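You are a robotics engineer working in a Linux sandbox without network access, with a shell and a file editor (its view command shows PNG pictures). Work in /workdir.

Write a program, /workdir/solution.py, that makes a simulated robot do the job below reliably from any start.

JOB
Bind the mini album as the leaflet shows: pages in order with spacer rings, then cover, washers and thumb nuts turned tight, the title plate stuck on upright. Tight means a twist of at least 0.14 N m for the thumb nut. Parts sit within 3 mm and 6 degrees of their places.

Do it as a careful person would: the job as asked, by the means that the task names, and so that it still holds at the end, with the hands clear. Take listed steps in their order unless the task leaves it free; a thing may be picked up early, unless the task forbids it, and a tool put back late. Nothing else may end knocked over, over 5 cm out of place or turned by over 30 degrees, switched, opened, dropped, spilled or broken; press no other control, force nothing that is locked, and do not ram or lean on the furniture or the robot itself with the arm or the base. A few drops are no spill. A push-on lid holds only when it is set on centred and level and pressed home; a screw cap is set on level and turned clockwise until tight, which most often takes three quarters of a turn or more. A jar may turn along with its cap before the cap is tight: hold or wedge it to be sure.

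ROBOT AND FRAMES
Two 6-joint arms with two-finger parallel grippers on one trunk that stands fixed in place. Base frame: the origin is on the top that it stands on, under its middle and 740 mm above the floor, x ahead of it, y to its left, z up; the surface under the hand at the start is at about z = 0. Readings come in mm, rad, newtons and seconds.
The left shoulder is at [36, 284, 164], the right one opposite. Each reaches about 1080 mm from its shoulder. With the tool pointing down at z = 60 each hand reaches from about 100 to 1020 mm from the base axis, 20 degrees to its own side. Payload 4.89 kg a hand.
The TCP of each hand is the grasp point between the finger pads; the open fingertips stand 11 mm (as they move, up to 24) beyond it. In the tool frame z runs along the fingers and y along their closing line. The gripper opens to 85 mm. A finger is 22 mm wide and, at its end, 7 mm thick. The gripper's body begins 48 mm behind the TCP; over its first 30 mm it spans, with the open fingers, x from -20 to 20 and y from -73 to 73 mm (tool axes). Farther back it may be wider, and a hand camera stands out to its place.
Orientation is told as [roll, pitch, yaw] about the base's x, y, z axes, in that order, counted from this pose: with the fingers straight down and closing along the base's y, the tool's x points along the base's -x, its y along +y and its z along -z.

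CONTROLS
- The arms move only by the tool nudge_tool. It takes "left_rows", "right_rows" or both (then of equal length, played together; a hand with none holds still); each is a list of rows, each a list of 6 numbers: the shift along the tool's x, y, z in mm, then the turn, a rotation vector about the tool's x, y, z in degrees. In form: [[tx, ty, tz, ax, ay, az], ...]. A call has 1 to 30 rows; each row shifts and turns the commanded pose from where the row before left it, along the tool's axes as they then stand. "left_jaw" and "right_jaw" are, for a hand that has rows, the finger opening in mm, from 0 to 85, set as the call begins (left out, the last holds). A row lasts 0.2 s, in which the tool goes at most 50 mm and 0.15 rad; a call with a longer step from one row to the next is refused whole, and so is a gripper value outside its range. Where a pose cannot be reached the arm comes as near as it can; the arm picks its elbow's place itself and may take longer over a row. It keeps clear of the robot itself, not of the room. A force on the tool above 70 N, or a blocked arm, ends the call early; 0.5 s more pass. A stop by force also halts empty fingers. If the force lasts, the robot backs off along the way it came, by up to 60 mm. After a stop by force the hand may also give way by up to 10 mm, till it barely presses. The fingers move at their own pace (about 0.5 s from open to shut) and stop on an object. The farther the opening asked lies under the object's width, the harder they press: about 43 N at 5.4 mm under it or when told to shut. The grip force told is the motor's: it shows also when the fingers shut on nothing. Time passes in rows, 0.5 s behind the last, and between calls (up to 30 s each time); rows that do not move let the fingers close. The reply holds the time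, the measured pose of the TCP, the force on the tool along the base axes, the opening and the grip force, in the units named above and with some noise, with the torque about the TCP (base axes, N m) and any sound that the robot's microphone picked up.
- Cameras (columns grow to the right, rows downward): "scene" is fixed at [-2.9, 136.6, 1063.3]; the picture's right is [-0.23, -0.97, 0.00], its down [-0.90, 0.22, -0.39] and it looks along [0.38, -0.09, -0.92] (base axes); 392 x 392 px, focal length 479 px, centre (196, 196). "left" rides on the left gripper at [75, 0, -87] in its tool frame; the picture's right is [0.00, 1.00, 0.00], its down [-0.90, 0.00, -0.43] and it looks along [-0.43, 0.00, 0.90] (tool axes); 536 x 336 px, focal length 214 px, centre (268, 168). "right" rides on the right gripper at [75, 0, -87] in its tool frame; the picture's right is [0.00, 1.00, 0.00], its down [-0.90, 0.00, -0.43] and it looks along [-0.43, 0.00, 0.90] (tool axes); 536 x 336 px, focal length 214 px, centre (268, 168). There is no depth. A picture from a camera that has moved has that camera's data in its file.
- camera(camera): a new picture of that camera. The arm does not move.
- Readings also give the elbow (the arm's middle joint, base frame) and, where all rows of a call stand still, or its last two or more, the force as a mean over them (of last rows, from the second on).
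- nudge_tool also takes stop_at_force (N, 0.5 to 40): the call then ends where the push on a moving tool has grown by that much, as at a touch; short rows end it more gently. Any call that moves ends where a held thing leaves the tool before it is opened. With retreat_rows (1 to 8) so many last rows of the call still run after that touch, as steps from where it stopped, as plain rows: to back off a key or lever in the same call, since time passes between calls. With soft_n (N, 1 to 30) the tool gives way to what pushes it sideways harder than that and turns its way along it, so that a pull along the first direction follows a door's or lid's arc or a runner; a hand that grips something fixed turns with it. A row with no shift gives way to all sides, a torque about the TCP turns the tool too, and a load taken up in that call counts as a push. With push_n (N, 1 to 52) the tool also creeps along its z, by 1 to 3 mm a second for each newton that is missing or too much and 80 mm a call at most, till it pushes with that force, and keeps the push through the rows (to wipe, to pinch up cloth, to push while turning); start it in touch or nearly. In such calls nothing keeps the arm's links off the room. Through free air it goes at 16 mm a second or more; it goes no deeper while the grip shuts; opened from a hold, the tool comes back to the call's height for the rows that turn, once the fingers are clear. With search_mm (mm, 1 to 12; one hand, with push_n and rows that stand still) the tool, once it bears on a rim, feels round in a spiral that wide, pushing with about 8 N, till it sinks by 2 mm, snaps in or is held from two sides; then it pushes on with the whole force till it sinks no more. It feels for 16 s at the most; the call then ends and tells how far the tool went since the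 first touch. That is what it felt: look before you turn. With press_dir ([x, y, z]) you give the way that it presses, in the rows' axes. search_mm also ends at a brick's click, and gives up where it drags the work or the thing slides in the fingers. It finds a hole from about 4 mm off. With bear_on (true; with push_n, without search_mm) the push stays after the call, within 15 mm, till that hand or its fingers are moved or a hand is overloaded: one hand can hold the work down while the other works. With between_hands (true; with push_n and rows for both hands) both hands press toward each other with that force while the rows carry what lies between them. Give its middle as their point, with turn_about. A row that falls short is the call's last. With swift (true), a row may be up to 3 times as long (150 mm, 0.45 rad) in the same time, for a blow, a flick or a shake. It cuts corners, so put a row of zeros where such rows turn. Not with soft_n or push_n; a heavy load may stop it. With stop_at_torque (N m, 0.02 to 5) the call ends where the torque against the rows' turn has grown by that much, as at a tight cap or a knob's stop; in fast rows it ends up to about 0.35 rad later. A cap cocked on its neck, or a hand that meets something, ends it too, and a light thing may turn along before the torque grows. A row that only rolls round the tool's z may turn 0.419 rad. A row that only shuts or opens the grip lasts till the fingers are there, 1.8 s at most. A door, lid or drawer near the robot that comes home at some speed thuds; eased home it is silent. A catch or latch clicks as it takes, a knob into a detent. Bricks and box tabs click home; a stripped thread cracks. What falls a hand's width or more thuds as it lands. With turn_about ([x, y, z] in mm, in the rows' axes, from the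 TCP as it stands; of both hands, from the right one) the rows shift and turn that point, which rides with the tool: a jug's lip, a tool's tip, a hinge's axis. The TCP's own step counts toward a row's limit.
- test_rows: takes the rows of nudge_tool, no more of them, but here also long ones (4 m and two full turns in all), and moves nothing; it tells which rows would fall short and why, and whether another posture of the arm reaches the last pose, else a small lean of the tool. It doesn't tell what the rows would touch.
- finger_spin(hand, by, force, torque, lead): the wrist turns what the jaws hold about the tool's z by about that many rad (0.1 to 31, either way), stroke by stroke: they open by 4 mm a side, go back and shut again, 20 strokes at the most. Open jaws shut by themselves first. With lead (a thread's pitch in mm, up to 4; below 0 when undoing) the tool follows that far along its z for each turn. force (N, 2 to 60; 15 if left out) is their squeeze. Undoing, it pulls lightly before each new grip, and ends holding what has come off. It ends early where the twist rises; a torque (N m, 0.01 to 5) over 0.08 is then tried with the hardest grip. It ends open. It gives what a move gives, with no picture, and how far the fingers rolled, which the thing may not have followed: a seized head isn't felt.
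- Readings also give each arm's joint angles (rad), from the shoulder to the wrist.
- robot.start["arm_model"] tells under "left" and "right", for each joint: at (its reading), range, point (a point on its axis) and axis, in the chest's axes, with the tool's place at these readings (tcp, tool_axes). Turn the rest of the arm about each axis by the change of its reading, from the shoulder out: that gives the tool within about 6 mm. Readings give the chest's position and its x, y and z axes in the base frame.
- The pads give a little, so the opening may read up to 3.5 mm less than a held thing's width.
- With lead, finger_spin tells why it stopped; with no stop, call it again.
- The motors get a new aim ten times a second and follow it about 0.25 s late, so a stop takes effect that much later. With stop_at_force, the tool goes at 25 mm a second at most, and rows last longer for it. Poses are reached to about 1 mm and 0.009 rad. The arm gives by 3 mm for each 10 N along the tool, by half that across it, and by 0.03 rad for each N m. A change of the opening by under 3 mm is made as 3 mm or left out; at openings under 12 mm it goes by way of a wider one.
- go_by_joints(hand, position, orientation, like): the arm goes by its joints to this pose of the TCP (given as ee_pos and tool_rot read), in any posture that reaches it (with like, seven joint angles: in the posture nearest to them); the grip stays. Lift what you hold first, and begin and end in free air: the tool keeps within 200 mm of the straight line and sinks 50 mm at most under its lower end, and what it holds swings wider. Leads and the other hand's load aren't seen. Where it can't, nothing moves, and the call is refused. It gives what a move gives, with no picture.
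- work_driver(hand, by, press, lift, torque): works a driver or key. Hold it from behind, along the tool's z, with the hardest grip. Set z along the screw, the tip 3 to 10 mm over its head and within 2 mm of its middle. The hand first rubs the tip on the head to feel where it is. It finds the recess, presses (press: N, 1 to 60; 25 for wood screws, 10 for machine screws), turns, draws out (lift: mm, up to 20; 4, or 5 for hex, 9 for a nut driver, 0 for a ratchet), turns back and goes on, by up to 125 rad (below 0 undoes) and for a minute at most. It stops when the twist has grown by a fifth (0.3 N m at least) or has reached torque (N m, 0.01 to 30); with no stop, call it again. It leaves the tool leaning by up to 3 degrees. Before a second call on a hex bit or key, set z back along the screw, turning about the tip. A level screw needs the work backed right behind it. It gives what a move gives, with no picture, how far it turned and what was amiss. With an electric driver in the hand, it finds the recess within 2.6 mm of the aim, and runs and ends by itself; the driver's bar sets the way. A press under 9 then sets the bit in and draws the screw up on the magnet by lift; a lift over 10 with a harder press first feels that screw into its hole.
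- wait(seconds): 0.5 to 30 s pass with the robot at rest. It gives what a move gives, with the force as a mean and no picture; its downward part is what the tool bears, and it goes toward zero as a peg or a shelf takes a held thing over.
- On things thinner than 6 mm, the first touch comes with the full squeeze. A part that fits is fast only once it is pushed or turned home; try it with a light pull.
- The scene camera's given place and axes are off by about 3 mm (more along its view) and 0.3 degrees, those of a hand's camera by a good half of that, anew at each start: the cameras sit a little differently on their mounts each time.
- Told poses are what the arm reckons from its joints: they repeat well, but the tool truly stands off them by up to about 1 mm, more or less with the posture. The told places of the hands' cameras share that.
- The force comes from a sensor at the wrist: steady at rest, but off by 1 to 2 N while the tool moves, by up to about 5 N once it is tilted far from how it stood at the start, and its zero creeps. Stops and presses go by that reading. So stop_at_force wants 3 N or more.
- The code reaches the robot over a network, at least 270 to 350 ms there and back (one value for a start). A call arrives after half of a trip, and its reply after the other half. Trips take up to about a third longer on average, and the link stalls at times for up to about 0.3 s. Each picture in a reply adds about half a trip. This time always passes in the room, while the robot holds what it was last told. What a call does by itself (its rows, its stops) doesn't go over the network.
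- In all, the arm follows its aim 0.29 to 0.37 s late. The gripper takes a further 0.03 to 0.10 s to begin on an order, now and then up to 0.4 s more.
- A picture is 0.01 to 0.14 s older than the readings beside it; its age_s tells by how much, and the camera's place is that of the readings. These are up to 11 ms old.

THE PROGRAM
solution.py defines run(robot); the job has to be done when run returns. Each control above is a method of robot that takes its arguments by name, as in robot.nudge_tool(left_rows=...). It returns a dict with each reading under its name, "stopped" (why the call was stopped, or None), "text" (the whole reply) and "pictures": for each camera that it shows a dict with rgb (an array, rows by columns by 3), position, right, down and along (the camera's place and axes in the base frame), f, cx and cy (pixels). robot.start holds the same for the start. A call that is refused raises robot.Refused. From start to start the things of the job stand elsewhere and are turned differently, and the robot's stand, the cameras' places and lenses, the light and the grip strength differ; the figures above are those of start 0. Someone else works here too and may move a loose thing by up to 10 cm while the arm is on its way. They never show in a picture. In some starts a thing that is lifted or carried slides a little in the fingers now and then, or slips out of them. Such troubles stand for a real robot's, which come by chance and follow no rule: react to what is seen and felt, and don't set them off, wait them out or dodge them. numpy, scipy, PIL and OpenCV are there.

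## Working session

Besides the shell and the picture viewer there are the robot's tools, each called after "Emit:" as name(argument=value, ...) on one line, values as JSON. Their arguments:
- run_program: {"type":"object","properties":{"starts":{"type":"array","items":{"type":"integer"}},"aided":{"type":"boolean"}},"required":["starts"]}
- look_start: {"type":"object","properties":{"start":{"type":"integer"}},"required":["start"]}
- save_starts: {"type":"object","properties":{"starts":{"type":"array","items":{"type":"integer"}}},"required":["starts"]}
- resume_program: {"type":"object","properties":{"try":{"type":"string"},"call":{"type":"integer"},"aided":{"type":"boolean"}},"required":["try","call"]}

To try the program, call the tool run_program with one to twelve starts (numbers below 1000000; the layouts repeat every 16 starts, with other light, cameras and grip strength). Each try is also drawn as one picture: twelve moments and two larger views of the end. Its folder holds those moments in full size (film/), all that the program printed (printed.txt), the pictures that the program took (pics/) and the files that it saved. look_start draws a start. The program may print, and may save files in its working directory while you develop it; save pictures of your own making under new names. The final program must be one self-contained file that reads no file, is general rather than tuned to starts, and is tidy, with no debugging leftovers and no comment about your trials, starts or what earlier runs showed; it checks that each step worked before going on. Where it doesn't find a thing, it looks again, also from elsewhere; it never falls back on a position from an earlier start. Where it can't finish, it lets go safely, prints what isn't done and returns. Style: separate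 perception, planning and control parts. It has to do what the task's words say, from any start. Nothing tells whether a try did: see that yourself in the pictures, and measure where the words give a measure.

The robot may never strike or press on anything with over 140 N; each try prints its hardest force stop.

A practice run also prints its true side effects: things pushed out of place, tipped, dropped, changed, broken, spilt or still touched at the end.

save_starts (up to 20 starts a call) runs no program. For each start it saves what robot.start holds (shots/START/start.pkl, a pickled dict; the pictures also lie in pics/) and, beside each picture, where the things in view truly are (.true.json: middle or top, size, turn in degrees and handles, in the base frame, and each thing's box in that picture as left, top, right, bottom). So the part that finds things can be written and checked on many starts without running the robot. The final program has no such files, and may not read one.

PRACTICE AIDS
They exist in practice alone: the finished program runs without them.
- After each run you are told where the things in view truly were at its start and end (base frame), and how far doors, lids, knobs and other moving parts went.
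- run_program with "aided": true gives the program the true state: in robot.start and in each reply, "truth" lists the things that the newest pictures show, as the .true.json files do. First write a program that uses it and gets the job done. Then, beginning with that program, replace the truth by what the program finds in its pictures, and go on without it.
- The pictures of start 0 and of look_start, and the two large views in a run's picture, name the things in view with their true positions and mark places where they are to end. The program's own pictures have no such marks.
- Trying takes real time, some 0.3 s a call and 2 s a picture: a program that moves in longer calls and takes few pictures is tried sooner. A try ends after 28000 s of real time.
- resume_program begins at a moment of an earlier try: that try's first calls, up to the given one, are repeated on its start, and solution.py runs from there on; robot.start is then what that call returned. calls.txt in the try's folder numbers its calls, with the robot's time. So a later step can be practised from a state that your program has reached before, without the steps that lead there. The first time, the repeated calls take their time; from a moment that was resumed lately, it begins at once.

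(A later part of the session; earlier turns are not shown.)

```bash
cd /workdir && wc -l src/*.py && cat src/a_head.py src/b_kit.py src/d_planning.py
```

```text
  130 src/a_head.py
  146 src/b_kit.py
  519 src/c_perception.py
  296 src/d_planning.py
  252 src/e_control.py
  383 src/f_job.py
 1726 total
"""Bind the mini album: pages and spacer rings, cover, washers, thumb nuts, title plate.

Lengths are in mm and angles in degrees unless a name says otherwise.  A part's frame has its
origin in the middle of its underside, z up and x toward the bound edge.
"""
import contextlib
import functools
import itertools
import math
import operator
from dataclasses import dataclass, field

import cv2
import numpy as np
from scipy.optimize import least_squares
from scipy.spatial.transform import Rotation

first = operator.itemgetter(0)


# ======================================================================================
# Geometry
# ======================================================================================

class Pose:
    """A rigid placement: position p and rotation matrix R."""

    def __init__(self, p=(0, 0, 0), R=None):
        self.p = np.array(p, float)
        self.R = np.eye(3) if R is None else R

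    def __matmul__(self, other):
        return Pose(self.p + self.R @ other.p, self.R @ other.R)

    def __add__(self, shift):
        return Pose(self.p + shift, self.R)

    def __call__(self, points):
        return np.asarray(points, float) @ self.R.T + self.p

    def inv(self):
        return Pose(-self.R.T @ self.p, self.R.T)

    def at_height(self, z):
        return Pose((self.p[0], self.p[1], z), self.R)

    @property
    def yaw(self):
        """Heading of the y axis, which is the closing line for a tool."""
        return math.degrees(math.atan2(-self.R[0, 1], self.R[1, 1]))

    @property
    def tilt(self):
        return math.degrees(math.acos(np.clip(self.R[2, 2], -1, 1)))


def turn(axis, degrees):
    return Rotation.from_euler(axis, degrees, degrees=True).as_matrix()


def spin(vector):
    return Rotation.from_rotvec(vector).as_matrix()


def spin_vector(R):
    return Rotation.from_matrix(R).as_rotvec()


def flat(p, yaw=0.0):
    """Pose of a thing that lies level."""
    return Pose(p, turn("z", yaw))


def wrap(degrees, period=360.0):
    return (degrees + period / 2) % period - period / 2


def unit(vectors):
    return vectors / (np.linalg.norm(vectors, axis=-1, keepdims=True) + 1e-12)


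def apart(a, b):
    """Distance between two points as seen from above."""
    return math.hypot(a[0] - b[0], a[1] - b[1])


# ======================================================================================
# The arm and the hand
# ======================================================================================

FINGERS_DOWN = np.diag([-1.0, 1.0, -1.0])
CAMERA_ON_TOOL = Pose((75, 0, -87), turn("y", -25.5) @ turn("z", 90))
PALM_ROW = 296                                  # the palm fills the picture below this row
CLEAR_GAZE = np.array([-0.14, 0.0, 0.99])       # middle of the view that the fingers leave free
ARM_BASE = np.array([60.0, 420.0, 164.0])       # of the left arm; the right one is its mirror image
UPPER_ARM, FOREARM, HAND_LENGTH = 425.0, 392.0, 242.0


def tool(p, yaw=0.0, lean=0.0, roll=0.0):
    """Tool pose with the fingers down; a positive lean swings the tips away from the camera."""
    return Pose(p, turn("z", yaw) @ turn("y", -lean) @ turn("x", roll) @ FINGERS_DOWN)


def arm_joints(side, pose):
    """Middles of both halves of an arm's elbow and of its three wrist joints for a tool pose."""
    mirror = np.array([1, 1 if side == "left" else -1, 1])
    hand = pose((0, 0, -HAND_LENGTH)) * mirror - ARM_BASE
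    heading = math.atan2(hand[1], hand[0]) + math.asin(min(1.0, 134 / math.hypot(*hand[:2])))
    outward, aside, up = turn("z", math.degrees(heading)).T
    link = np.cross(pose.R[:, 2] * mirror, aside)
    knuckle = hand - 100 * link / np.linalg.norm(link)
    wrist = knuckle + 127 * aside
    span = math.hypot(wrist @ outward, wrist @ up)
    bend = math.acos(np.clip((UPPER_ARM ** 2 + span ** 2 - FOREARM ** 2) / (2 * UPPER_ARM * span), -1, 1))
    rise = math.atan2(wrist @ up, wrist @ outward) + bend
    elbow = UPPER_ARM * (math.cos(rise) * outward + math.sin(rise) * up)
    return (np.array([elbow - 138 * aside, elbow, wrist, knuckle, hand]) + ARM_BASE) * mirror


def tip_length(jaw):
    """How far the fingertips stand beyond the TCP at an opening."""
    return float(np.interp(jaw, [0, 16, 24, 40, 57, 70, 85], [24.1, 24.5, 24.1, 22.6, 19.8, 16.3, 11]))


def finger_sections(jaw):
    """Cross sections of one finger from tip to palm: (z, half width in x, inner y, outer y)."""
    tip, face = tip_length(jaw), jaw / 2
    return [(tip, 11, face, face + 7.5), (tip - 16, 11, face, face + 8), (tip - 20, 11, face, face + 15),
            (tip - 38, 12, face, face + 25), (tip - 48, 19, face * 0.9, face + 33),
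            (-80, 20, 8, max(face + 33, 68))]


# ======================================================================================
# The kit: shapes of the parts, and the order that the leaflet shows
# ======================================================================================

BRIGHT, DARK, EITHER = 1, -1, 0     # how the inside of an edge compares with its outside
EDGE = np.dtype([("point", float, 3), ("normal", float, 3), ("tangent", float, 3),
                 ("contrast", float), ("wall", float), ("group", "U8")])


def level_edges(group, points, normals, z, contrast, wall=0):
    """Samples of level edges, with outward normals and the height of the wall below them."""
    return np.array([((x, y, z), (nx, ny, 0), (-ny, nx, 0), contrast, wall, group)
                     for (x, y), (nx, ny) in zip(points, normals)], EDGE)


def circle(group, radius, z, contrast, count, middle=(0, 0)):
    angles = (np.arange(count) + 0.5) * 2 * np.pi / count
    normals = np.column_stack([np.cos(angles), np.sin(angles)])
    return level_edges(group, np.add(middle, radius * normals), normals, z, contrast)


def rectangle(group, x0, x1, half_y, z, contrast, wall=0, corner=4, pitch=2.0, near_side=True):
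    xs = np.linspace(x0 + corner, x1 - corner, int((x1 - x0) / pitch))
    ys = np.linspace(corner - half_y, half_y - corner, int(half_y / pitch))
    samples = [((x, s * half_y), (0, s)) for x in xs for s in (-1, 1)] + [((x1, y), (1, 0)) for y in ys]
    if near_side:
        samples += [((x0, y), (-1, 0)) for y in ys]
    return level_edges(group, *zip(*samples), z, contrast, wall)


@dataclass(eq=False)
class Kind:
    """A kind of part: how it looks, how it is taken and where it sits in the album."""
    name: str
    size: tuple                 # extent along x, along y, height
    edges: list
    colour: str = ""
    count: int = 1
    is_round: bool = False
    waviness: float = 0.0       # how far its edges may seem to stray from the samples
    grip_x: float = 0.0         # where the fingers take it, and how wide it is there
    grip_width: float = 0.0
    grip_tips: float = 0.0      # height of the fingertips over its underside
    squeezes: tuple = (20,)     # how far under its width the jaw is set, stage by stage till it holds firmly
    seat_x: float = 0.0         # its origin's distance ahead of the posts when it is bound
    rise: float = 0.0           # how much it adds to the stack
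    boxes: tuple = ()           # its bulk where that isn't its full size: (x of the middle, extent along x, y, z)
    collar: float = 0.0         # height of a narrower foot

    def tilt(self, pose):
        """How far it is from lying the right way up; a disc without a collar may lie on either face."""
        return min(pose.tilt, 180 - pose.tilt) if self.is_round and not self.collar else pose.tilt

    def edges_seen_from(self, eye):
        """Edge samples for an eye given in the part's frame."""
        edges = np.concatenate(self.edges)
        edges["point"][:, 2] -= edges["wall"] * (((eye - edges["point"]) * edges["normal"]).sum(1) > 0)
        return edges


class Cylinder(Kind):
    """A ring or a nut, which may lie on either face, lean, or stand on its rim."""

    def edges_seen_from(self, eye):
        edges, height = np.concatenate(self.edges), self.size[2]
        toward = unit(eye - (0, 0, height / 2))
        rim = edges[edges["group"] == "rim"]
        if abs(toward[2]) < 0.3:
            edges = rim[abs(rim["normal"] @ toward) > 0.5]
        if abs(toward[2]) < 0.8:
            foot = rim[rim["normal"] @ toward > 0.3]
            foot["point"][:, 2] = self.collar
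            side = unit(np.cross((0, 0, 1), toward))
            flanks = np.array([(s * side * self.size[0] / 2 + (0, 0, z), s * side, (0, 0, 1), EITHER, 0, "rim")
                               for s in (-1, 1) for z in np.linspace(self.collar, height, 6)[1:-1]], EDGE)
            edges = np.concatenate([edges, foot[::2], flanks])
        if toward[2] < 0:
            edges["point"][:, 2] = height + self.collar * (edges["group"] == "rim") - edges["point"][:, 2]
        return edges


POST_Y = 42.0
HOLE_RADIUS = 2.65


def page(colour):
    edges = [rectangle("photo", -17.0, 5.0, 41.6, 11, BRIGHT, corner=2),
             rectangle("outline", -22, 27.1, 60, 3, EITHER, wall=3, pitch=2.5, near_side=False),
             *(circle("hole", HOLE_RADIUS, 3, DARK, 12, (19, y)) for y in (-POST_Y, POST_Y))]
    return Kind(colour + " page", (56, 120, 11), edges, colour, boxes=((0, 56, 120, 3), (-6, 24, 86, 11)),
                grip_x=-6.0, grip_width=24, grip_tips=4.8, seat_x=-19.0, rise=2.9)


def disc(shape, name, width, height, rim, **more):
    edges = [circle("rim", rim, height, EITHER, 32), circle("hole", HOLE_RADIUS, height, DARK, 12)]
    return shape(name, (width, width, height), edges, is_round=True, grip_width=width, rise=height, **more)


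PAGES = [page(colour) for colour in ("orange", "green", "yellow", "purple")]
RING = disc(Cylinder, "spacer ring", 16, 8, 8.05, count=8, grip_tips=2.0)
NUT = disc(Cylinder, "thumb nut", 20, 12, 10.25, count=2, grip_tips=3.0, colour="yellow orange", collar=3.0)
WASHER = disc(Kind, "washer", 24, 3, 11.8, count=2, grip_tips=-2.0, colour="orange", waviness=0.7)
FRAME_X = -8.5
COVER = Kind("cover", (57, 124, 3.5),
             [rectangle("outline", -28.5, 28.5, 62, 3.5, DARK, wall=3.5, pitch=2.5),
              *(rectangle("frame", FRAME_X - 10.2 - d, FRAME_X + 10.2 + d, 26.1 + d, 3.5, contrast)
                for d, contrast in ((0.8, BRIGHT), (-0.8, DARK)))],
             "dark", waviness=0.4, grip_width=57, grip_tips=-3, squeezes=(4, 7, 10), seat_x=-19.5, rise=3.5)
PLATE = Kind("title plate", (22, 54, 6), [rectangle("label", -9.6, 9.6, 25.5, 6, BRIGHT, pitch=1.5)],
             "cream", waviness=0.3, grip_width=22, grip_tips=1.5, squeezes=(0.8,), seat_x=COVER.seat_x + FRAME_X, rise=6)
TITLE_SIZE = (9, 42)
BACK = Kind("back cover", (57, 124, 3.7), [rectangle("outline", -28.5, 28.5, 62, 3.7, DARK, wall=2, pitch=1.5)],
            "dark", seat_x=-19.5, rise=3.7)
BOARD = Kind("board", (330, 660, 8), [rectangle("outline", -165, 165, 330, 8, DARK, wall=6, corner=15, pitch=8)])
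LOOSE_KINDS = PAGES + [COVER, PLATE, WASHER, NUT, RING]

BACK_ON_BOARD = Pose((15.5, 0, 8))
JIG_STOPS = [(32, 46, 3, 8), (12.3, 65, 8, 3)]      # around the back cover, in mirrored fours: middle and half size
PEDESTAL = 8.0                      # height of the blocks that the flat parts are laid out on
LEAFLET_FOOT, LEAFLET_HALF_WIDTH = 165.0, 210.0     # in the board's frame
LEAFLET_RUN, LEAFLET_HEIGHT = 138.0, 265.0
WALL_X, WALL_Y = 375.0, -645.0      # the pinboard on the back wall, and the side wall
SHAFT_TOP, STUD_TOP = 63.0, 72.0    # heights over the table of a post's shoulder and of its threaded end
THREAD_START = 67.2                 # height at which a nut that is set on comes to rest in the thread


@dataclass(eq=False)
class Step:
    """A part, and its seat in the album's frame, whose origin is on the table midway between the posts."""
    kind: Kind
    seat: Pose

    def __str__(self):
        side = {1: " on the left post", -1: " on the right post", 0: ""}[int(np.sign(self.seat.p[1]))]
        return f"{self.kind.name}{side} at {self.seat.p[2]:.0f} mm"


def leaflet_steps():
    """The back cover, which is there already, and all that goes on it, in the leaflet's order."""
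    steps, level = [], BOARD.size[2]
    for kind in (BACK, *(layer for sheet in PAGES for layer in (sheet, RING)), COVER, WASHER, NUT):
        steps += [Step(kind, Pose((kind.seat_x, y, level))) for y in ((POST_Y, -POST_Y) if kind.is_round else (0,))]
        level += kind.rise
    return steps + [Step(PLATE, Pose((PLATE.seat_x, 0, level - NUT.rise - WASHER.rise)))]


# ======================================================================================
# Planning: free space
# ======================================================================================

TRAVEL_HEIGHT = 122.0       # TCP height at which the fingers and their load clear the posts
JAW_ROOM = 11.0             # how much wider than a part the fingers stand around it
JOINT_ROOM = 88.0           # how far the middles of the arm's joints keep from the walls and the leaflet


@dataclass
class Block:
    """An upright obstacle whose footprint is a rectangle with rounded corners."""
    pose: Pose
    half: tuple
    top: float
    radius: float = 0.0
    margin: float = 5.0         # the room that the hand likes to leave around it
    is_certain: bool = True

    def distance(self, points):
        """How far beside it the nearest of those points stays that don't pass over it."""
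        beyond = abs(self.pose.inv()(points[points[:, 2] < self.top + 0.5])[:, :2]) - self.half + self.radius
        gaps = np.linalg.norm(np.maximum(beyond, 0), axis=1) + np.minimum(beyond.max(1), 0) - self.radius
        return gaps.min(initial=np.inf)


def blocks_around(part):
    kind, half = part.kind, np.array(part.kind.size[:2]) / 2
    if part.is_level and kind.boxes:
        return [Block(part.pose @ Pose((x, 0, 0)), (a / 2, b / 2), part.pose.p[2] + height) for x, a, b, height in kind.boxes]
    return [Block(flat(part.middle, part.pose.yaw), half, part.heights[1], radius=half[0] * kind.is_round)]


def blocks_under(part):
    """The blocks that a flat part is laid out on: two bars under a long one, else one under its middle."""
    half, top = np.array(part.kind.size[:2]) / 2, part.pose.p[2]
    if half[1] > 50:
        return [Block(part.pose @ Pose((0, y, 0)), (half[0] - 7, 6), top) for y in (-30, 30)]
    return [Block(part.pose, half - 4, top)]


@functools.lru_cache
def hand_points(jaw):
    """Points on the fingers, the gripper's body, the camera and the wrist, in the tool's frame."""
    def grid(xs, ys, z):
        return [(x, y, z) for x in xs for y in ys]

    points = []
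    for z, half, inner, outer in finger_sections(jaw)[:-1]:
        points += grid(np.linspace(-half, half, 5), (-outer, -inner, inner, outer), z)
    points += grid((-20, 0, 20), np.linspace(-73, 73, 7), -48) + grid((50, 75, 102), (-25, 0, 25), -66)
    points += [(radius * math.cos(a), radius * math.sin(a), z)
               for radius, z in ((45, -78), (66, -190)) for a in np.arange(12) * np.pi / 6]
    return np.array(points)


def lowest_point(pose, jaw):
    return pose(hand_points(jaw))[:, 2].min()


class Layout:
    """What is known of the workplace: the board, what stands around it, and the loose and the bound parts."""

    def __init__(self, board):
        self.board = board
        back = board @ BACK_ON_BOARD
        self.loose, self.bound = [], [Sighting(BACK, back)]
        self.doubted = []       # places where a close look didn't bear out a sighting
        self.fixtures = [Block(board, np.array(BOARD.size[:2]) / 2, BOARD.size[2], margin=3),
                         *(Block(back @ Pose((x * i, y * j, 0)), half, back.p[2] + 5, margin=3)
                           for x, y, *half in JIG_STOPS for i in (-1, 1) for j in (-1, 1)),
                         *(Block(back @ Pose((-BACK.seat_x, y, 0)), (4, 4), STUD_TOP + 4, radius=4) for y in (-POST_Y, POST_Y)),
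                         Block(board @ Pose((WALL_X + 200, 0, 0)), (200, 1000), 2000, margin=20)]
        for top in np.arange(10, LEAFLET_HEIGHT + 10, 10):
            depth = WALL_X - LEAFLET_FOOT - LEAFLET_RUN * (top - 10) / LEAFLET_HEIGHT
            self.fixtures.append(Block(board @ Pose((WALL_X - depth / 2, 0, 0)), (depth / 2, LEAFLET_HALF_WIDTH + 3), top, margin=10))
        for side in (-1, 1):        # other people's things lie beside the board
            self.fixtures.append(Block(board @ Pose((0, side * 500, 0)), (220, 135), 120, margin=10, is_certain=False))

    def height_of(self, part):
        """How high a part's middle lies over the place that it would have flat on the floor."""
        return part.middle[2] - part.kind.size[2] / 2 - surface_height(self.board, part.middle)

    def is_on_pedestal(self, part):
        return part.is_level and not isinstance(part.kind, Cylinder) and abs(self.height_of(part) - PEDESTAL) < 3

    def is_in_the_way(self, part):
        return any(covers(other, part.middle, 10) for other in self.loose + self.bound if other is not part)

    def doubts(self, part):
        return sum(apart(part.middle, place) < 6 for place in self.doubted)

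    def is_plausible(self, part):
        """Whether something known bears a part, and close looks haven't belied it there twice."""
        foot = np.array([(*part.middle[:2], part.heights[0] - 5)])
        is_borne = foot[0, 2] < 0 or any(b.is_certain and b.distance(foot) < part.kind.size[1] / 2 for b in self.obstacles())
        return is_borne and self.doubts(part) < 2

    def add(self, part):
        self.loose.append(part)
        if self.is_on_pedestal(part):
            self.fixtures += blocks_under(part)

    def obstacles(self, without=None):
        return self.fixtures + [block for part in self.loose + self.bound if part is not without for block in blocks_around(part)]

    def has_room_for_arm(self, side, pose):
        x, y, z = self.board.inv()(arm_joints(side, pose)).T
        slope = math.atan2(LEAFLET_HEIGHT, LEAFLET_RUN)
        off_leaflet = np.hypot(np.maximum(z * math.cos(slope) - (x - LEAFLET_FOOT) * math.sin(slope), 0),
                               np.maximum(abs(y) - LEAFLET_HALF_WIDTH, 0))
        return min(WALL_X - x.max(), y.min() - WALL_Y, off_leaflet.min()) > JOINT_ROOM

    @property
    def home(self):
        return tool((*self.board.p[:2], 170))

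    def route(self, start, goal):
        """Up, across and down again, keeping in front of the leaflet on the way."""
        ends = [pose.at_height(max(pose.p[2], TRAVEL_HEIGHT)) for pose in (start, goal)]
        gates = [pose + self.board.R[:, 0] * min(0, LEAFLET_FOOT - 25 - self.board.inv()(pose.p)[0]) for pose in ends]
        return [ends[0], *gates, ends[1], goal]


def crowding(pose, jaw, blocks):
    """How badly the hand would be hemmed in at a pose; infinite where it would touch something."""
    points, cost = pose(hand_points(jaw)), 0.0
    for block in blocks:
        distance = block.distance(points)
        if distance < 0.7 and block.is_certain:
            return math.inf
        cost += max(0.0, 1 - distance / block.margin) * (10 if block.is_certain else 1)
    return cost


# ======================================================================================
# Planning: where to look from, how to grasp, where to set down
# ======================================================================================

# Views of the workplace: x and y of the target on the board, distance, yaw, lean, roll.
ALBUM_ORBIT = [(0, 0, 300, 0, 0, 0), (10, 0, 200, -60, 0, 0), (10, 0, 200, -120, 0, 0), (10, 0, 210, 0, -25, 0),
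               (10, 0, 200, 0, 0, 20), (10, 0, 200, 0, 15, -20), (10, 0, 200, 60, 0, 0), (10, 0, 200, 120, 0, 0),
               (-20, 250, 310, 90, 15, 0)]
SURVEY = [ALBUM_ORBIT[0], (-170, 0, 300, 0, -25, 0), (-170, -170, 300, -20, -25, 0), (-20, -250, 310, -90, 15, 0),
          (150, -260, 320, -60, 15, 0), *ALBUM_ORBIT[1:-1], (-150, 200, 320, 120, 15, 0), ALBUM_ORBIT[-1],
          (150, 260, 320, 60, 15, 0)]
SECOND_SURVEY = [(x, y, 240, yaw, lean, 0) for x, y, yaw, lean in (
    (100, 130, 0, 0), (110, 300, 45, 10), (220, 290, 80, 10), (-30, 330, 30, -10), (-130, 230, 0, -30),
    (-230, 130, 0, -35), (-90, 80, 0, -10), (-220, -40, 0, -30), (-90, -100, 0, -10), (-200, -200, -20, -25),
    (-60, -300, -45, 0), (110, -300, -60, 10), (220, -290, -80, 10), (100, -130, 0, 0), (90, 0, 0, 0))]
OVERVIEWS = [tool((380, 40, 320)), tool((380, 160, 340)), tool((380, -80, 340)), tool((450, 40, 380), lean=10)]


def look_pose(target, distance, yaw=0.0, lean=0.0, roll=0.0):
    """Tool pose whose camera has a point in the clear part of its picture."""
    R = tool((0, 0, 0), yaw, lean, roll).R
    return Pose(np.asarray(target) - R @ (CAMERA_ON_TOOL.p + distance * CLEAR_GAZE), R)


def survey_poses(board, views):
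    return [look_pose(board((x, y, BOARD.size[2])), *rest) for x, y, *rest in views]


def search_poses(layout, point):
    """Poses with room for the hand from which the surroundings of a point are seen."""
    target = (*point[:2], BOARD.size[2])
    poses = [look_pose(target, 250, yaw, lean) for yaw, lean in
             ((-70, 10), (-35, -20), (0, 10), (0, -25), (35, -20), (70, 10), (115, 20))]
    return [pose for pose in poses if crowding(pose + (0, 0, -20), 85, layout.fixtures) < 1]


def album_poses(album, level):
    """Two poses from which the top of the stack is seen from almost straight above."""
    return [tool(album((30, y, max(level + 80, TRAVEL_HEIGHT))), album.yaw) for y in (28, -28)]


def park_pose(side, swing=0.0):
    """An arm's waiting pose, high up; a swing inward takes its shoulder out of the other arm's way."""
    x, y, _ = turn("z", -swing) @ (430, -133, 0)
    sign = 1 if side == "left" else -1
    return tool((60 + x, sign * (420 + y), 600), -sign * swing)


@dataclass(eq=False)
class Grasp:
    """A way to take a part: the tool's yaw and lean, and how far toward the camera the part lies in the fingers."""
    part: Sighting
    floor: float
    yaw: float
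    lean: float = 0.0
    shift: float = 0.0
    miss: tuple = (0, 0, 0)     # how far off its planned pose the tool stood when the fingers closed

    @property
    def opening(self):
        return self.part.kind.grip_width + JAW_ROOM

    @property
    def is_square(self):
        """Whether the tool stands at right angles to the part's face."""
        return not isinstance(self.part.kind, Cylinder) or (self.part.is_level and not self.lean)

    @property
    def frame(self):
        """The part's pose, with a ring or a nut counted as turned with the tool."""
        part = self.part
        if isinstance(part.kind, Cylinder) and self.is_square:
            return part.pose @ flat((0, 0, 0), self.yaw - part.pose.yaw)
        return part.pose

    @property
    def pose(self):
        kind, frame = self.part.kind, self.frame
        if self.is_square:
            heading = wrap(self.yaw - frame.yaw)
            heading = heading if kind.is_round else math.copysign(90, heading)
            pose = frame @ tool((kind.grip_x, 0, kind.grip_tips + tip_length(kind.grip_width)), heading)
        else:
            pose = tool(self.part.middle, self.yaw, self.lean)
        pose = pose @ Pose((-self.shift, 0, 0))
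        too_low = max(0.0, self.floor + 1.3 - lowest_point(pose, kind.grip_width))
        return pose @ Pose((0, 0, too_low / pose.R[2, 2]))

    @property
    def hold(self):
        """The part's pose in the tool's frame."""
        return (self.pose @ Pose(self.miss)).inv() @ self.frame

    @property
    def laying_lean(self):
        """The tool's lean at which the part, when it is let go, comes nearest to falling the right way up."""
        return min((0, -20, 20, -45), key=lambda lean: self.laid_tilt(lean) + abs(lean) / 10)

    def laid_tilt(self, lean):
        return max(35.0, self.part.kind.tilt(tool((0, 0, 0), lean=lean) @ self.hold))

    @property
    def suits_album(self):
        """A ring has to sit toward the pads' front edge, which else would meet the page's photo."""
        is_centred = 1 <= self.shift <= 4 if self.part.kind is RING else self.shift == 0
        return is_centred and self.is_square

    def look_poses(self, is_cramped):
        return [self.pose @ Pose((0 if is_cramped else -45, 0, -95)), self.pose + (0, 0, 35)]


def grasp_options(part):
    """The yaws and leans that a part can be taken with, each with the shifts to try."""
    kind = part.kind
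    if not kind.is_round:
        return [(wrap(part.pose.yaw + side), 0, (0,)) for side in (90, -90)]
    if isinstance(kind, Cylinder) and 15 < part.pose.tilt < 165:
        axis = math.degrees(math.atan2(part.pose.R[1, 2], part.pose.R[0, 2]))
        return [(wrap(axis + aside + about), 0, range(-8, 9, 2)) for aside in (0, -10, 10, -20, 20) for about in (0, 180)]
    shifts = (1.5, 4, -5, 6.5, -8, 8) if kind is RING else (0, -4, 4, -8, 8)
    options = [(yaw, 0, shifts) for yaw in range(-165, 166, 15)]
    if isinstance(kind, Cylinder):      # leaning pads reach low only at one corner
        leans = (-18, 18, 35) if part.pose.tilt > 90 else (-18, 18)
        options += [(yaw, lean, np.copysign((7, 2), lean)) for lean in leans for yaw in range(-150, 151, 30)]
    return options


def plan_grasps(layout, part):
    """For each yaw and lean that leaves the hand room, the best grasp of a part; the best of all first."""
    blocks, ground = layout.obstacles(without=part), surface_height(layout.board, part.middle)
    floors = [ground] + [part.heights[0]] * int(part.heights[0] > ground + 3)

    def cost(grasp):
        return (crowding(grasp.pose, grasp.opening, blocks) + abs(grasp.yaw - 1) / 60 + abs(grasp.lean) / 3
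                + 0.7 * abs(grasp.shift) + 15 * (not grasp.suits_album) + 20 * abs(grasp.hold.R[1, 2])
                + grasp.laid_tilt(grasp.laying_lean) + 5 * (grasp.floor > ground))

    ranked = [min(((cost(g), g) for g in (Grasp(part, floor, yaw, lean, shift) for floor in floors for shift in shifts)), key=first)
              for yaw, lean, shifts in grasp_options(part)]
    return [grasp for price, grasp in sorted(ranked, key=first) if price < math.inf]


def plan_set_downs(layout, grasp):
    """Tool poses that leave a held part lying: on the pedestal that it came from, or on a free spot of the board."""
    kind, hold = grasp.part.kind, grasp.hold
    if layout.is_on_pedestal(grasp.part):
        return [grasp.pose]
    blocks, ranked = layout.obstacles(), []
    for yaw in (0,) if kind.is_round else (math.copysign(90, grasp.yaw), 0):
        R = tool((0, 0, 0), yaw, grasp.laying_lean).R
        held = Sighting(kind, Pose(R=R) @ hold)
        lowest = min(lowest_point(Pose(R=R), kind.grip_width), held.heights[0])
        rim = held.pose(kind.edges_seen_from(np.array([0, 0, 1000.0]))["point"][::3]) * (1, 1, 0)
        for x, y in itertools.product(range(-110, 111, 20), range(-190, 191, 20)):
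            spot = layout.board((x, y, BOARD.size[2] + 1)) - held.middle * (1, 1, 0)
            room = min(block.distance(spot + rim) for block in blocks)
            pose = Pose(spot - (0, 0, lowest), R)
            ranked.append((crowding(pose, grasp.opening, blocks) - min(room, 42) + math.hypot(x + 70, y) / 30, pose))
    return [pose for cost, pose in sorted(ranked, key=first)[:12] if cost < math.inf]
```

```bash
cd /workdir && cat src/f_job.py
```

```text
# ======================================================================================
# The job
# ======================================================================================

ATTEMPTS = 9


class Unfinished(Exception):
    """The job can't be taken any further."""


def insist(action, *arguments):
    """Do something, and once more if a mishap cuts it short."""
    try:
        action(*arguments)
    except Mishap as mishap:
        print(f"Trying again, as {mishap}")
        action(*arguments)


class Job:
    """Works through the leaflet with one arm at a time, while the other waits out of the way."""

    def __init__(self, robot):
        self.arm, self.other = Arm(robot, "left"), Arm(robot, "right")
        self.other_swing = 0
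        self.sheet, *self.to_do = leaflet_steps()       # the uppermost flat part, and what is to come
        self.nuts = [step for step in self.to_do if step.kind is NUT]
        self.layout = self.album = self.grasp = None
        self.is_offered = False                         # whether the part at hand has been brought to its seat

    def run(self):
        insist(self.find_workplace)
        while self.to_do:
            step = self.to_do[0]
            self.bind(step)
            self.layout.bound.append(Sighting(step.kind, self.album @ step.seat))
            if step is self.nuts[-1]:
                insist(self.check_nuts)
            print(f"bound: {self.to_do.pop(0)}")

    # -- the two arms

    def travel(self, goal, jaw=None):
        self.arm.move(*self.layout.route(self.arm.aim, goal), jaw=jaw)

    def can_reach(self, *path):
        has_room = not self.layout or all(self.layout.has_room_for_arm(self.arm.side, pose) for pose in path)
        return has_room and self.arm.can_reach(*path)

    def swing_other(self, swing):
        if swing != self.other_swing:
            self.travel(self.layout.home)
            self.other.move(park_pose(self.other.side, swing))
            self.other_swing = swing

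    def use_arm(self, side):
        if side != self.arm.side:
            self.swing_other(0)
            self.travel(self.layout.home)
            self.arm.move(park_pose(self.arm.side))
            self.arm, self.other = self.other, self.arm
            self.arm.move(self.layout.home + (40, 0, 80))
            if not self.arm.calibration.done:
                calibrate(self.look_from(survey_poses(self.layout.board, ALBUM_ORBIT)))
            self.measure_album()

    # -- looking

    def look_from(self, poses):
        """Pictures from those of some poses high over the work that the arm can reach."""
        views = []
        for pose in poses:
            way_back = [self.layout.home] if self.layout else []
            for path in ([pose], way_back + [pose])[:1 + len(way_back)]:
                if self.can_reach(*path, *way_back):
                    self.arm.move(*path, jaw=85)
                    views.append(self.arm.look())
                    break
        return views

    def find_workplace(self):
        self.other.rise(400)
        self.other.move(park_pose(self.other.side))
        self.arm.rise(320)
        views, board = [], None
        for pose in OVERVIEWS:
            if board is None:
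                views += self.look_from([pose])
                board = find_board(views)
        if board is None:
            raise Unfinished("the board with the back cover isn't to be seen")
        views += self.look_from(survey_poses(board, SURVEY))
        if not calibrate(views):
            views += self.look_from(survey_poses(board, SECOND_SURVEY))
            calibrate(views)
        self.layout = Layout(refine_board(board, views))
        self.album = self.layout.bound[0].pose @ self.sheet.seat.inv()
        self.take_stock(views, self.layout.board.p, 450)
        self.arm.move(self.layout.home)
        self.measure_album()

    def missing_kinds(self):
        """Kinds of which fewer parts are known than are still to be bound."""
        return [kind for kind in LOOSE_KINDS
                if sum(p.kind is kind for p in self.layout.loose) < sum(s.kind is kind for s in self.to_do)]

    def take_stock(self, views, middle, half):
        """Add the missing parts that some views show around a point to the layout."""
        layout = self.layout
        for strays in (False, True):
            found = Search(views, layout.board, middle, half, layout.bound + layout.loose).run(self.missing_kinds(), strays)
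            for part in sorted(found, key=lambda p: -p.score - 0.2 * (surface_height(layout.board, p.middle) > 0)):
                if part.kind in self.missing_kinds() and (not strays or layout.is_plausible(part)):
                    layout.add(part)

    def search(self, poses, middle, half):
        self.swing_other(0)
        self.travel(self.layout.home)
        views = self.look_from(poses)
        self.arm.move(self.layout.home)
        self.take_stock(views, middle, half)

    def search_near(self, place):
        self.search(search_poses(self.layout, place), place, 180)

    def search_everywhere(self, views):
        self.use_arm("left")
        self.search(survey_poses(self.layout.board, views), self.layout.board.p, 480)

    def look_for(self, kind):
        """The loose parts of a kind: first those that lie on other things, then the surest and nearest."""
        for views in (None, SURVEY, SECOND_SURVEY):
            if views:
                self.search_everywhere(views)
            parts = [p for p in self.layout.loose if p.kind is kind]
            if parts:
                return sorted(parts, key=lambda p: (not self.layout.is_in_the_way(p), not p.is_level, p.score < 0.7,
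                                                    apart(p.middle, self.album.p)))
        raise Unfinished(f"no loose {kind.name} is to be seen")

    def view_album(self):
        views = []
        for pose in sorted(album_poses(self.album, self.sheet.seat.p[2]), key=lambda p: apart(p.p, self.arm.aim.p)):
            self.travel(pose, jaw=70)
            views.append(self.arm.look())
        return views

    def fit_seated(self, step, views):
        """A part's sighting at its seat, or None if it isn't seen there."""
        seat = self.album.at_height(0) @ step.seat
        part = fit(step.kind, seat, views, (2, 2, 1, 0, 0, 2 * (not step.kind.is_round)), skip="hole")
        is_there = (is_sure(part, 0.5) and np.linalg.norm(part.pose.p - seat.p) < 2.5
                    and abs(wrap(part.pose.yaw - seat.yaw)) < 4)
        return part if is_there else None

    def measure_album(self, views=None):
        """Measure where the posts stand from the uppermost flat part."""
        views, guess = views or self.view_album(), self.album.at_height(0) @ self.sheet.seat
        fits = [fit(self.sheet.kind, guess, views, (5, 5, 1, 0, 0, 3), spans, skip="hole") for spans in ((4, 3, 2, 2), (9, 6, 4, 2))]
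        sheet = max(fits, key=lambda s: s.score)
        if is_sure(sheet, 0.55):
            self.album = sheet.pose @ self.sheet.seat.inv()

    def is_bound(self, step):
        views = self.view_album()
        if step.kind.is_round or step.kind is PLATE:
            self.measure_album(views)
        part = self.fit_seated(step, views)
        if not part:
            views = self.look_from([look_pose(self.album(step.seat.p), 190, yaw) for yaw in (-50, 50)])
            part = self.fit_seated(step, views)
        if part and not step.kind.is_round and step.kind is not PLATE:
            self.sheet = step
        self.measure_album(views)
        return bool(part) and (step.kind is not PLATE or (fills_frame(part.pose, views) and is_upright(part.pose, views)))

    # -- fetching

    def reachable_grasp(self, grasps, step):
        """The first grasp that the working arm can look at, reach and bring to the album, with its look poses."""
        route = self.layout.route
        for grasp in grasps:
            over_album = (self.album @ step.seat @ grasp.hold.inv()).at_height(TRAVEL_HEIGHT)
            goal = over_album if grasp.suits_album else self.layout.home
            for is_cramped in (False, True):
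                far, near = grasp.look_poses(is_cramped)
                if crowding(far, grasp.opening, self.layout.fixtures) < 3 + 10 * is_cramped and self.can_reach(
                        *route(self.arm.aim, far), near, grasp.pose, *route(grasp.pose, goal)):
                    return grasp, is_cramped
        return None

    def choose_grasp(self, step):
        """Choose a part, an arm and a grasp, and bring that arm into play."""
        parts = self.look_for(step.kind)
        plans = functools.lru_cache(functools.partial(plan_grasps, self.layout))
        turns = [(side, swing) for side in ("left", "right") for swing in (0, 45)]
        for side, swing in turns:
            self.use_arm(side)
            self.swing_other(swing)
            for part in parts:
                choice = self.reachable_grasp(plans(part), step)
                if choice:
                    return choice
        self.layout.loose.remove(parts[0])
        raise Mishap("neither hand can get at it")

    def look_closely(self, grasp, is_cramped):
        """Measure a part anew from two poses on the way down to it.

        One that fits the first picture alone has been moved in between, unless a search finds it
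        in the same place: then it is only hidden from nearby.
        """
        first_seen, views = grasp.part, []
        for n, (spans, least) in enumerate((((7, 5, 3, 2), 0.6), ((4, 3, 2, 2), 0.74))):
            pose = grasp.look_poses(is_cramped)[n]
            above = pose.at_height(max(pose.p[2], TRAVEL_HEIGHT - 15))
            self.arm.move(*([above, pose] if n else self.layout.route(self.arm.aim, pose)), jaw=grasp.opening)
            views.append(self.arm.look())
            part = fit_again(grasp.part, views, spans)
            if is_sure(part, least if grasp.is_square else 0.45) and apart(part.middle, first_seen.middle) < 6:
                grasp.part = part
            elif not (n and grasp.part.score > 0.8 and self.layout.doubts(first_seen)):
                self.layout.doubted.append(first_seen.middle)
                self.search_near(first_seen.middle)
                raise Mishap("it isn't where it was seen")

    def fetch(self, step):
        """Look closely at a part, pick it up and keep the grasp."""
        grasp, is_cramped = self.choose_grasp(step)
        self.layout.loose.remove(grasp.part)
        self.look_closely(grasp, is_cramped)
        if not grasp.part.is_level:
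            grasp = next((g for g in plan_grasps(self.layout, grasp.part)
                          if abs(g.yaw - grasp.yaw) < 30 and g.lean == grasp.lean), grasp)
        self.grasp = grasp
        take(self.arm, grasp)

    def set_down(self):
        """Lay the held part down."""
        grasp, kind = self.grasp, self.grasp.part.kind
        for pose in plan_set_downs(self.layout, grasp):
            above = pose + (0, 0, 20)
            if self.can_reach(*self.layout.route(self.arm.aim, above), pose):
                self.travel(above)
                self.arm.lower(pose.p[2] - (0.5 if kind is PLATE else 3), step=0.8)
                self.arm.move(self.arm.aim + (0, 0, 0.5))
                let_go(self.arm, kind)
                return
        raise Unfinished(f"there is no place to set down the {kind.name}")

    def recover(self, step):
        """Get the hand free after a mishap; tells whether the part could be settled on its seat, or else finds it."""
        grasp = self.grasp
        self.arm.set_jaw(None)
        if grasp and is_gripping(self.arm, grasp.part.kind):
            self.set_down()
            self.is_offered = False
        elif grasp:
            let_go(self.arm, grasp.part.kind)
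        self.grasp, last_place = None, self.arm.aim.p
        if self.is_offered:
            with contextlib.suppress(Mishap):
                self.settle(step)
            if self.is_bound(step):
                return True
        if grasp or self.is_offered:
            self.search_near(last_place)
            if step.kind in self.missing_kinds():
                self.search_everywhere(SURVEY)
        self.measure_album()
        self.is_offered = False
        return False

    # -- binding

    def checked_hold(self):
        """Where the part sits in the fingers by a new picture."""
        kind, hold = self.grasp.part.kind, self.grasp.hold
        part = fit_in_hand(kind, hold, self.arm.look())
        if not is_gripping(self.arm, kind) or part.score < 0.4 or np.linalg.norm(part.pose.p - hold.p) > 1.8:
            raise Mishap("it has shifted in the fingers")
        return part.pose

    def put_on(self, step):
        """Carry the held part to the album and let it go on its seat."""
        arm, kind, seat = self.arm, step.kind, self.album @ step.seat
        self.travel((seat @ self.grasp.hold.inv()).at_height(TRAVEL_HEIGHT))
        seated = seat @ self.checked_hold().inv()
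        rise = seated.p[2] - step.seat.p[2]
        self.is_offered = True
        if kind is PLATE:
            arm.move(seated + (0, 0, 4))
            arm.lower(seated.p[2] - 0.7)
        else:
            arm.move(seated.at_height(STUD_TOP + rise + 2.5))
            ledges = [STUD_TOP + rise, SHAFT_TOP + rise]
            if kind is NUT:
                slide_on(arm, kind, ledges[:1], THREAD_START + rise)
            else:       # under a washer the fingertips reach the cover first, and it drops the rest of the way
                slide_on(arm, kind, ledges, seated.p[2] - kind.grip_tips * (kind is WASHER))
        check_grip(arm, kind)
        self.grasp = None
        if kind is NUT:
            self.screw_down(step)
        let_go(arm, kind)
        if kind is PLATE:
            self.stick_on(step)

    def nut_pose(self, step):
        return tool(self.album(step.seat.p + (0, 0, NUT.grip_tips + tip_length(NUT.grip_width))), self.album.yaw)

    def screw_down(self, step):
        pose = self.nut_pose(step)
        for _ in range(7):
            if self.arm.spin(THREAD_PITCH, pose + (0, 0, 2.5)) and tighten(self.arm, pose):
                return
        raise Unfinished(f"the {step} doesn't turn tight")

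    def check_nuts(self):
        """Try both nuts again, since drawing one tight can slacken the other."""
        for step in self.nuts:
            self.travel(self.nut_pose(step), jaw=NUT.grip_width + JAW_ROOM)
            if not tighten(self.arm, self.nut_pose(step)):
                self.screw_down(step)

    def stick_on(self, step):
        self.arm.set_jaw(0)
        insist(press_on, self.arm, self.album(step.seat.p + (0, 0, PLATE.size[2])), self.album.yaw)

    def settle(self, step):
        """Finish the work on a part that was let go at its seat, in case it is there."""
        if step.kind is PLATE:
            self.travel(self.arm.aim.at_height(TRAVEL_HEIGHT))
            self.stick_on(step)
        elif step.kind is NUT:
            self.travel(self.nut_pose(step) + (0, 0, 4), jaw=NUT.grip_width + JAW_ROOM)
            self.arm.set_jaw(NUT.grip_width - 8)
            if is_gripping(self.arm, NUT):
                self.screw_down(step)
            let_go(self.arm, NUT)
        else:
            for y in (step.seat.p[1],) if step.kind.is_round else (POST_Y, -POST_Y):
                pose = tool(self.album((0, y, step.seat.p[2] + step.kind.rise + tip_length(ASTRIDE))), self.album.yaw)
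                self.travel(pose.at_height(TRAVEL_HEIGHT), jaw=ASTRIDE)
                rub_down(self.arm, pose)

    def bind(self, step):
        """Bring a part to its seat and see that it is there, mending mishaps on the way."""
        self.is_offered = False
        for attempt in range(ATTEMPTS):
            try:
                if attempt and self.recover(step):
                    return
                self.fetch(step)
                if not self.grasp.suits_album:
                    raise Mishap("it has to be laid down and taken anew")
                self.put_on(step)
                if self.is_bound(step):
                    return
                raise Mishap("it isn't seen on its seat")
            except Mishap as mishap:
                print(f"{step}: {mishap}")
        raise Unfinished(f"the {step} couldn't be bound")

    def withdraw(self):
        """Let go of whatever is held and take the hand clear of the work."""
        if self.layout:
            if self.grasp and is_gripping(self.arm, self.grasp.part.kind):
                self.set_down()
            self.travel(self.layout.home + (0, 0, 100), jaw=60)


def run(robot):
    job = Job(robot)
    for stage in (job.run, job.withdraw):
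        try:
            stage()
        except (Unfinished, Mishap, robot.Refused) as reason:
            print(f"Stopped: {reason}")
    print("Not done: " + "; ".join(map(str, job.to_do)) if job.to_do else "The album is bound.")
```

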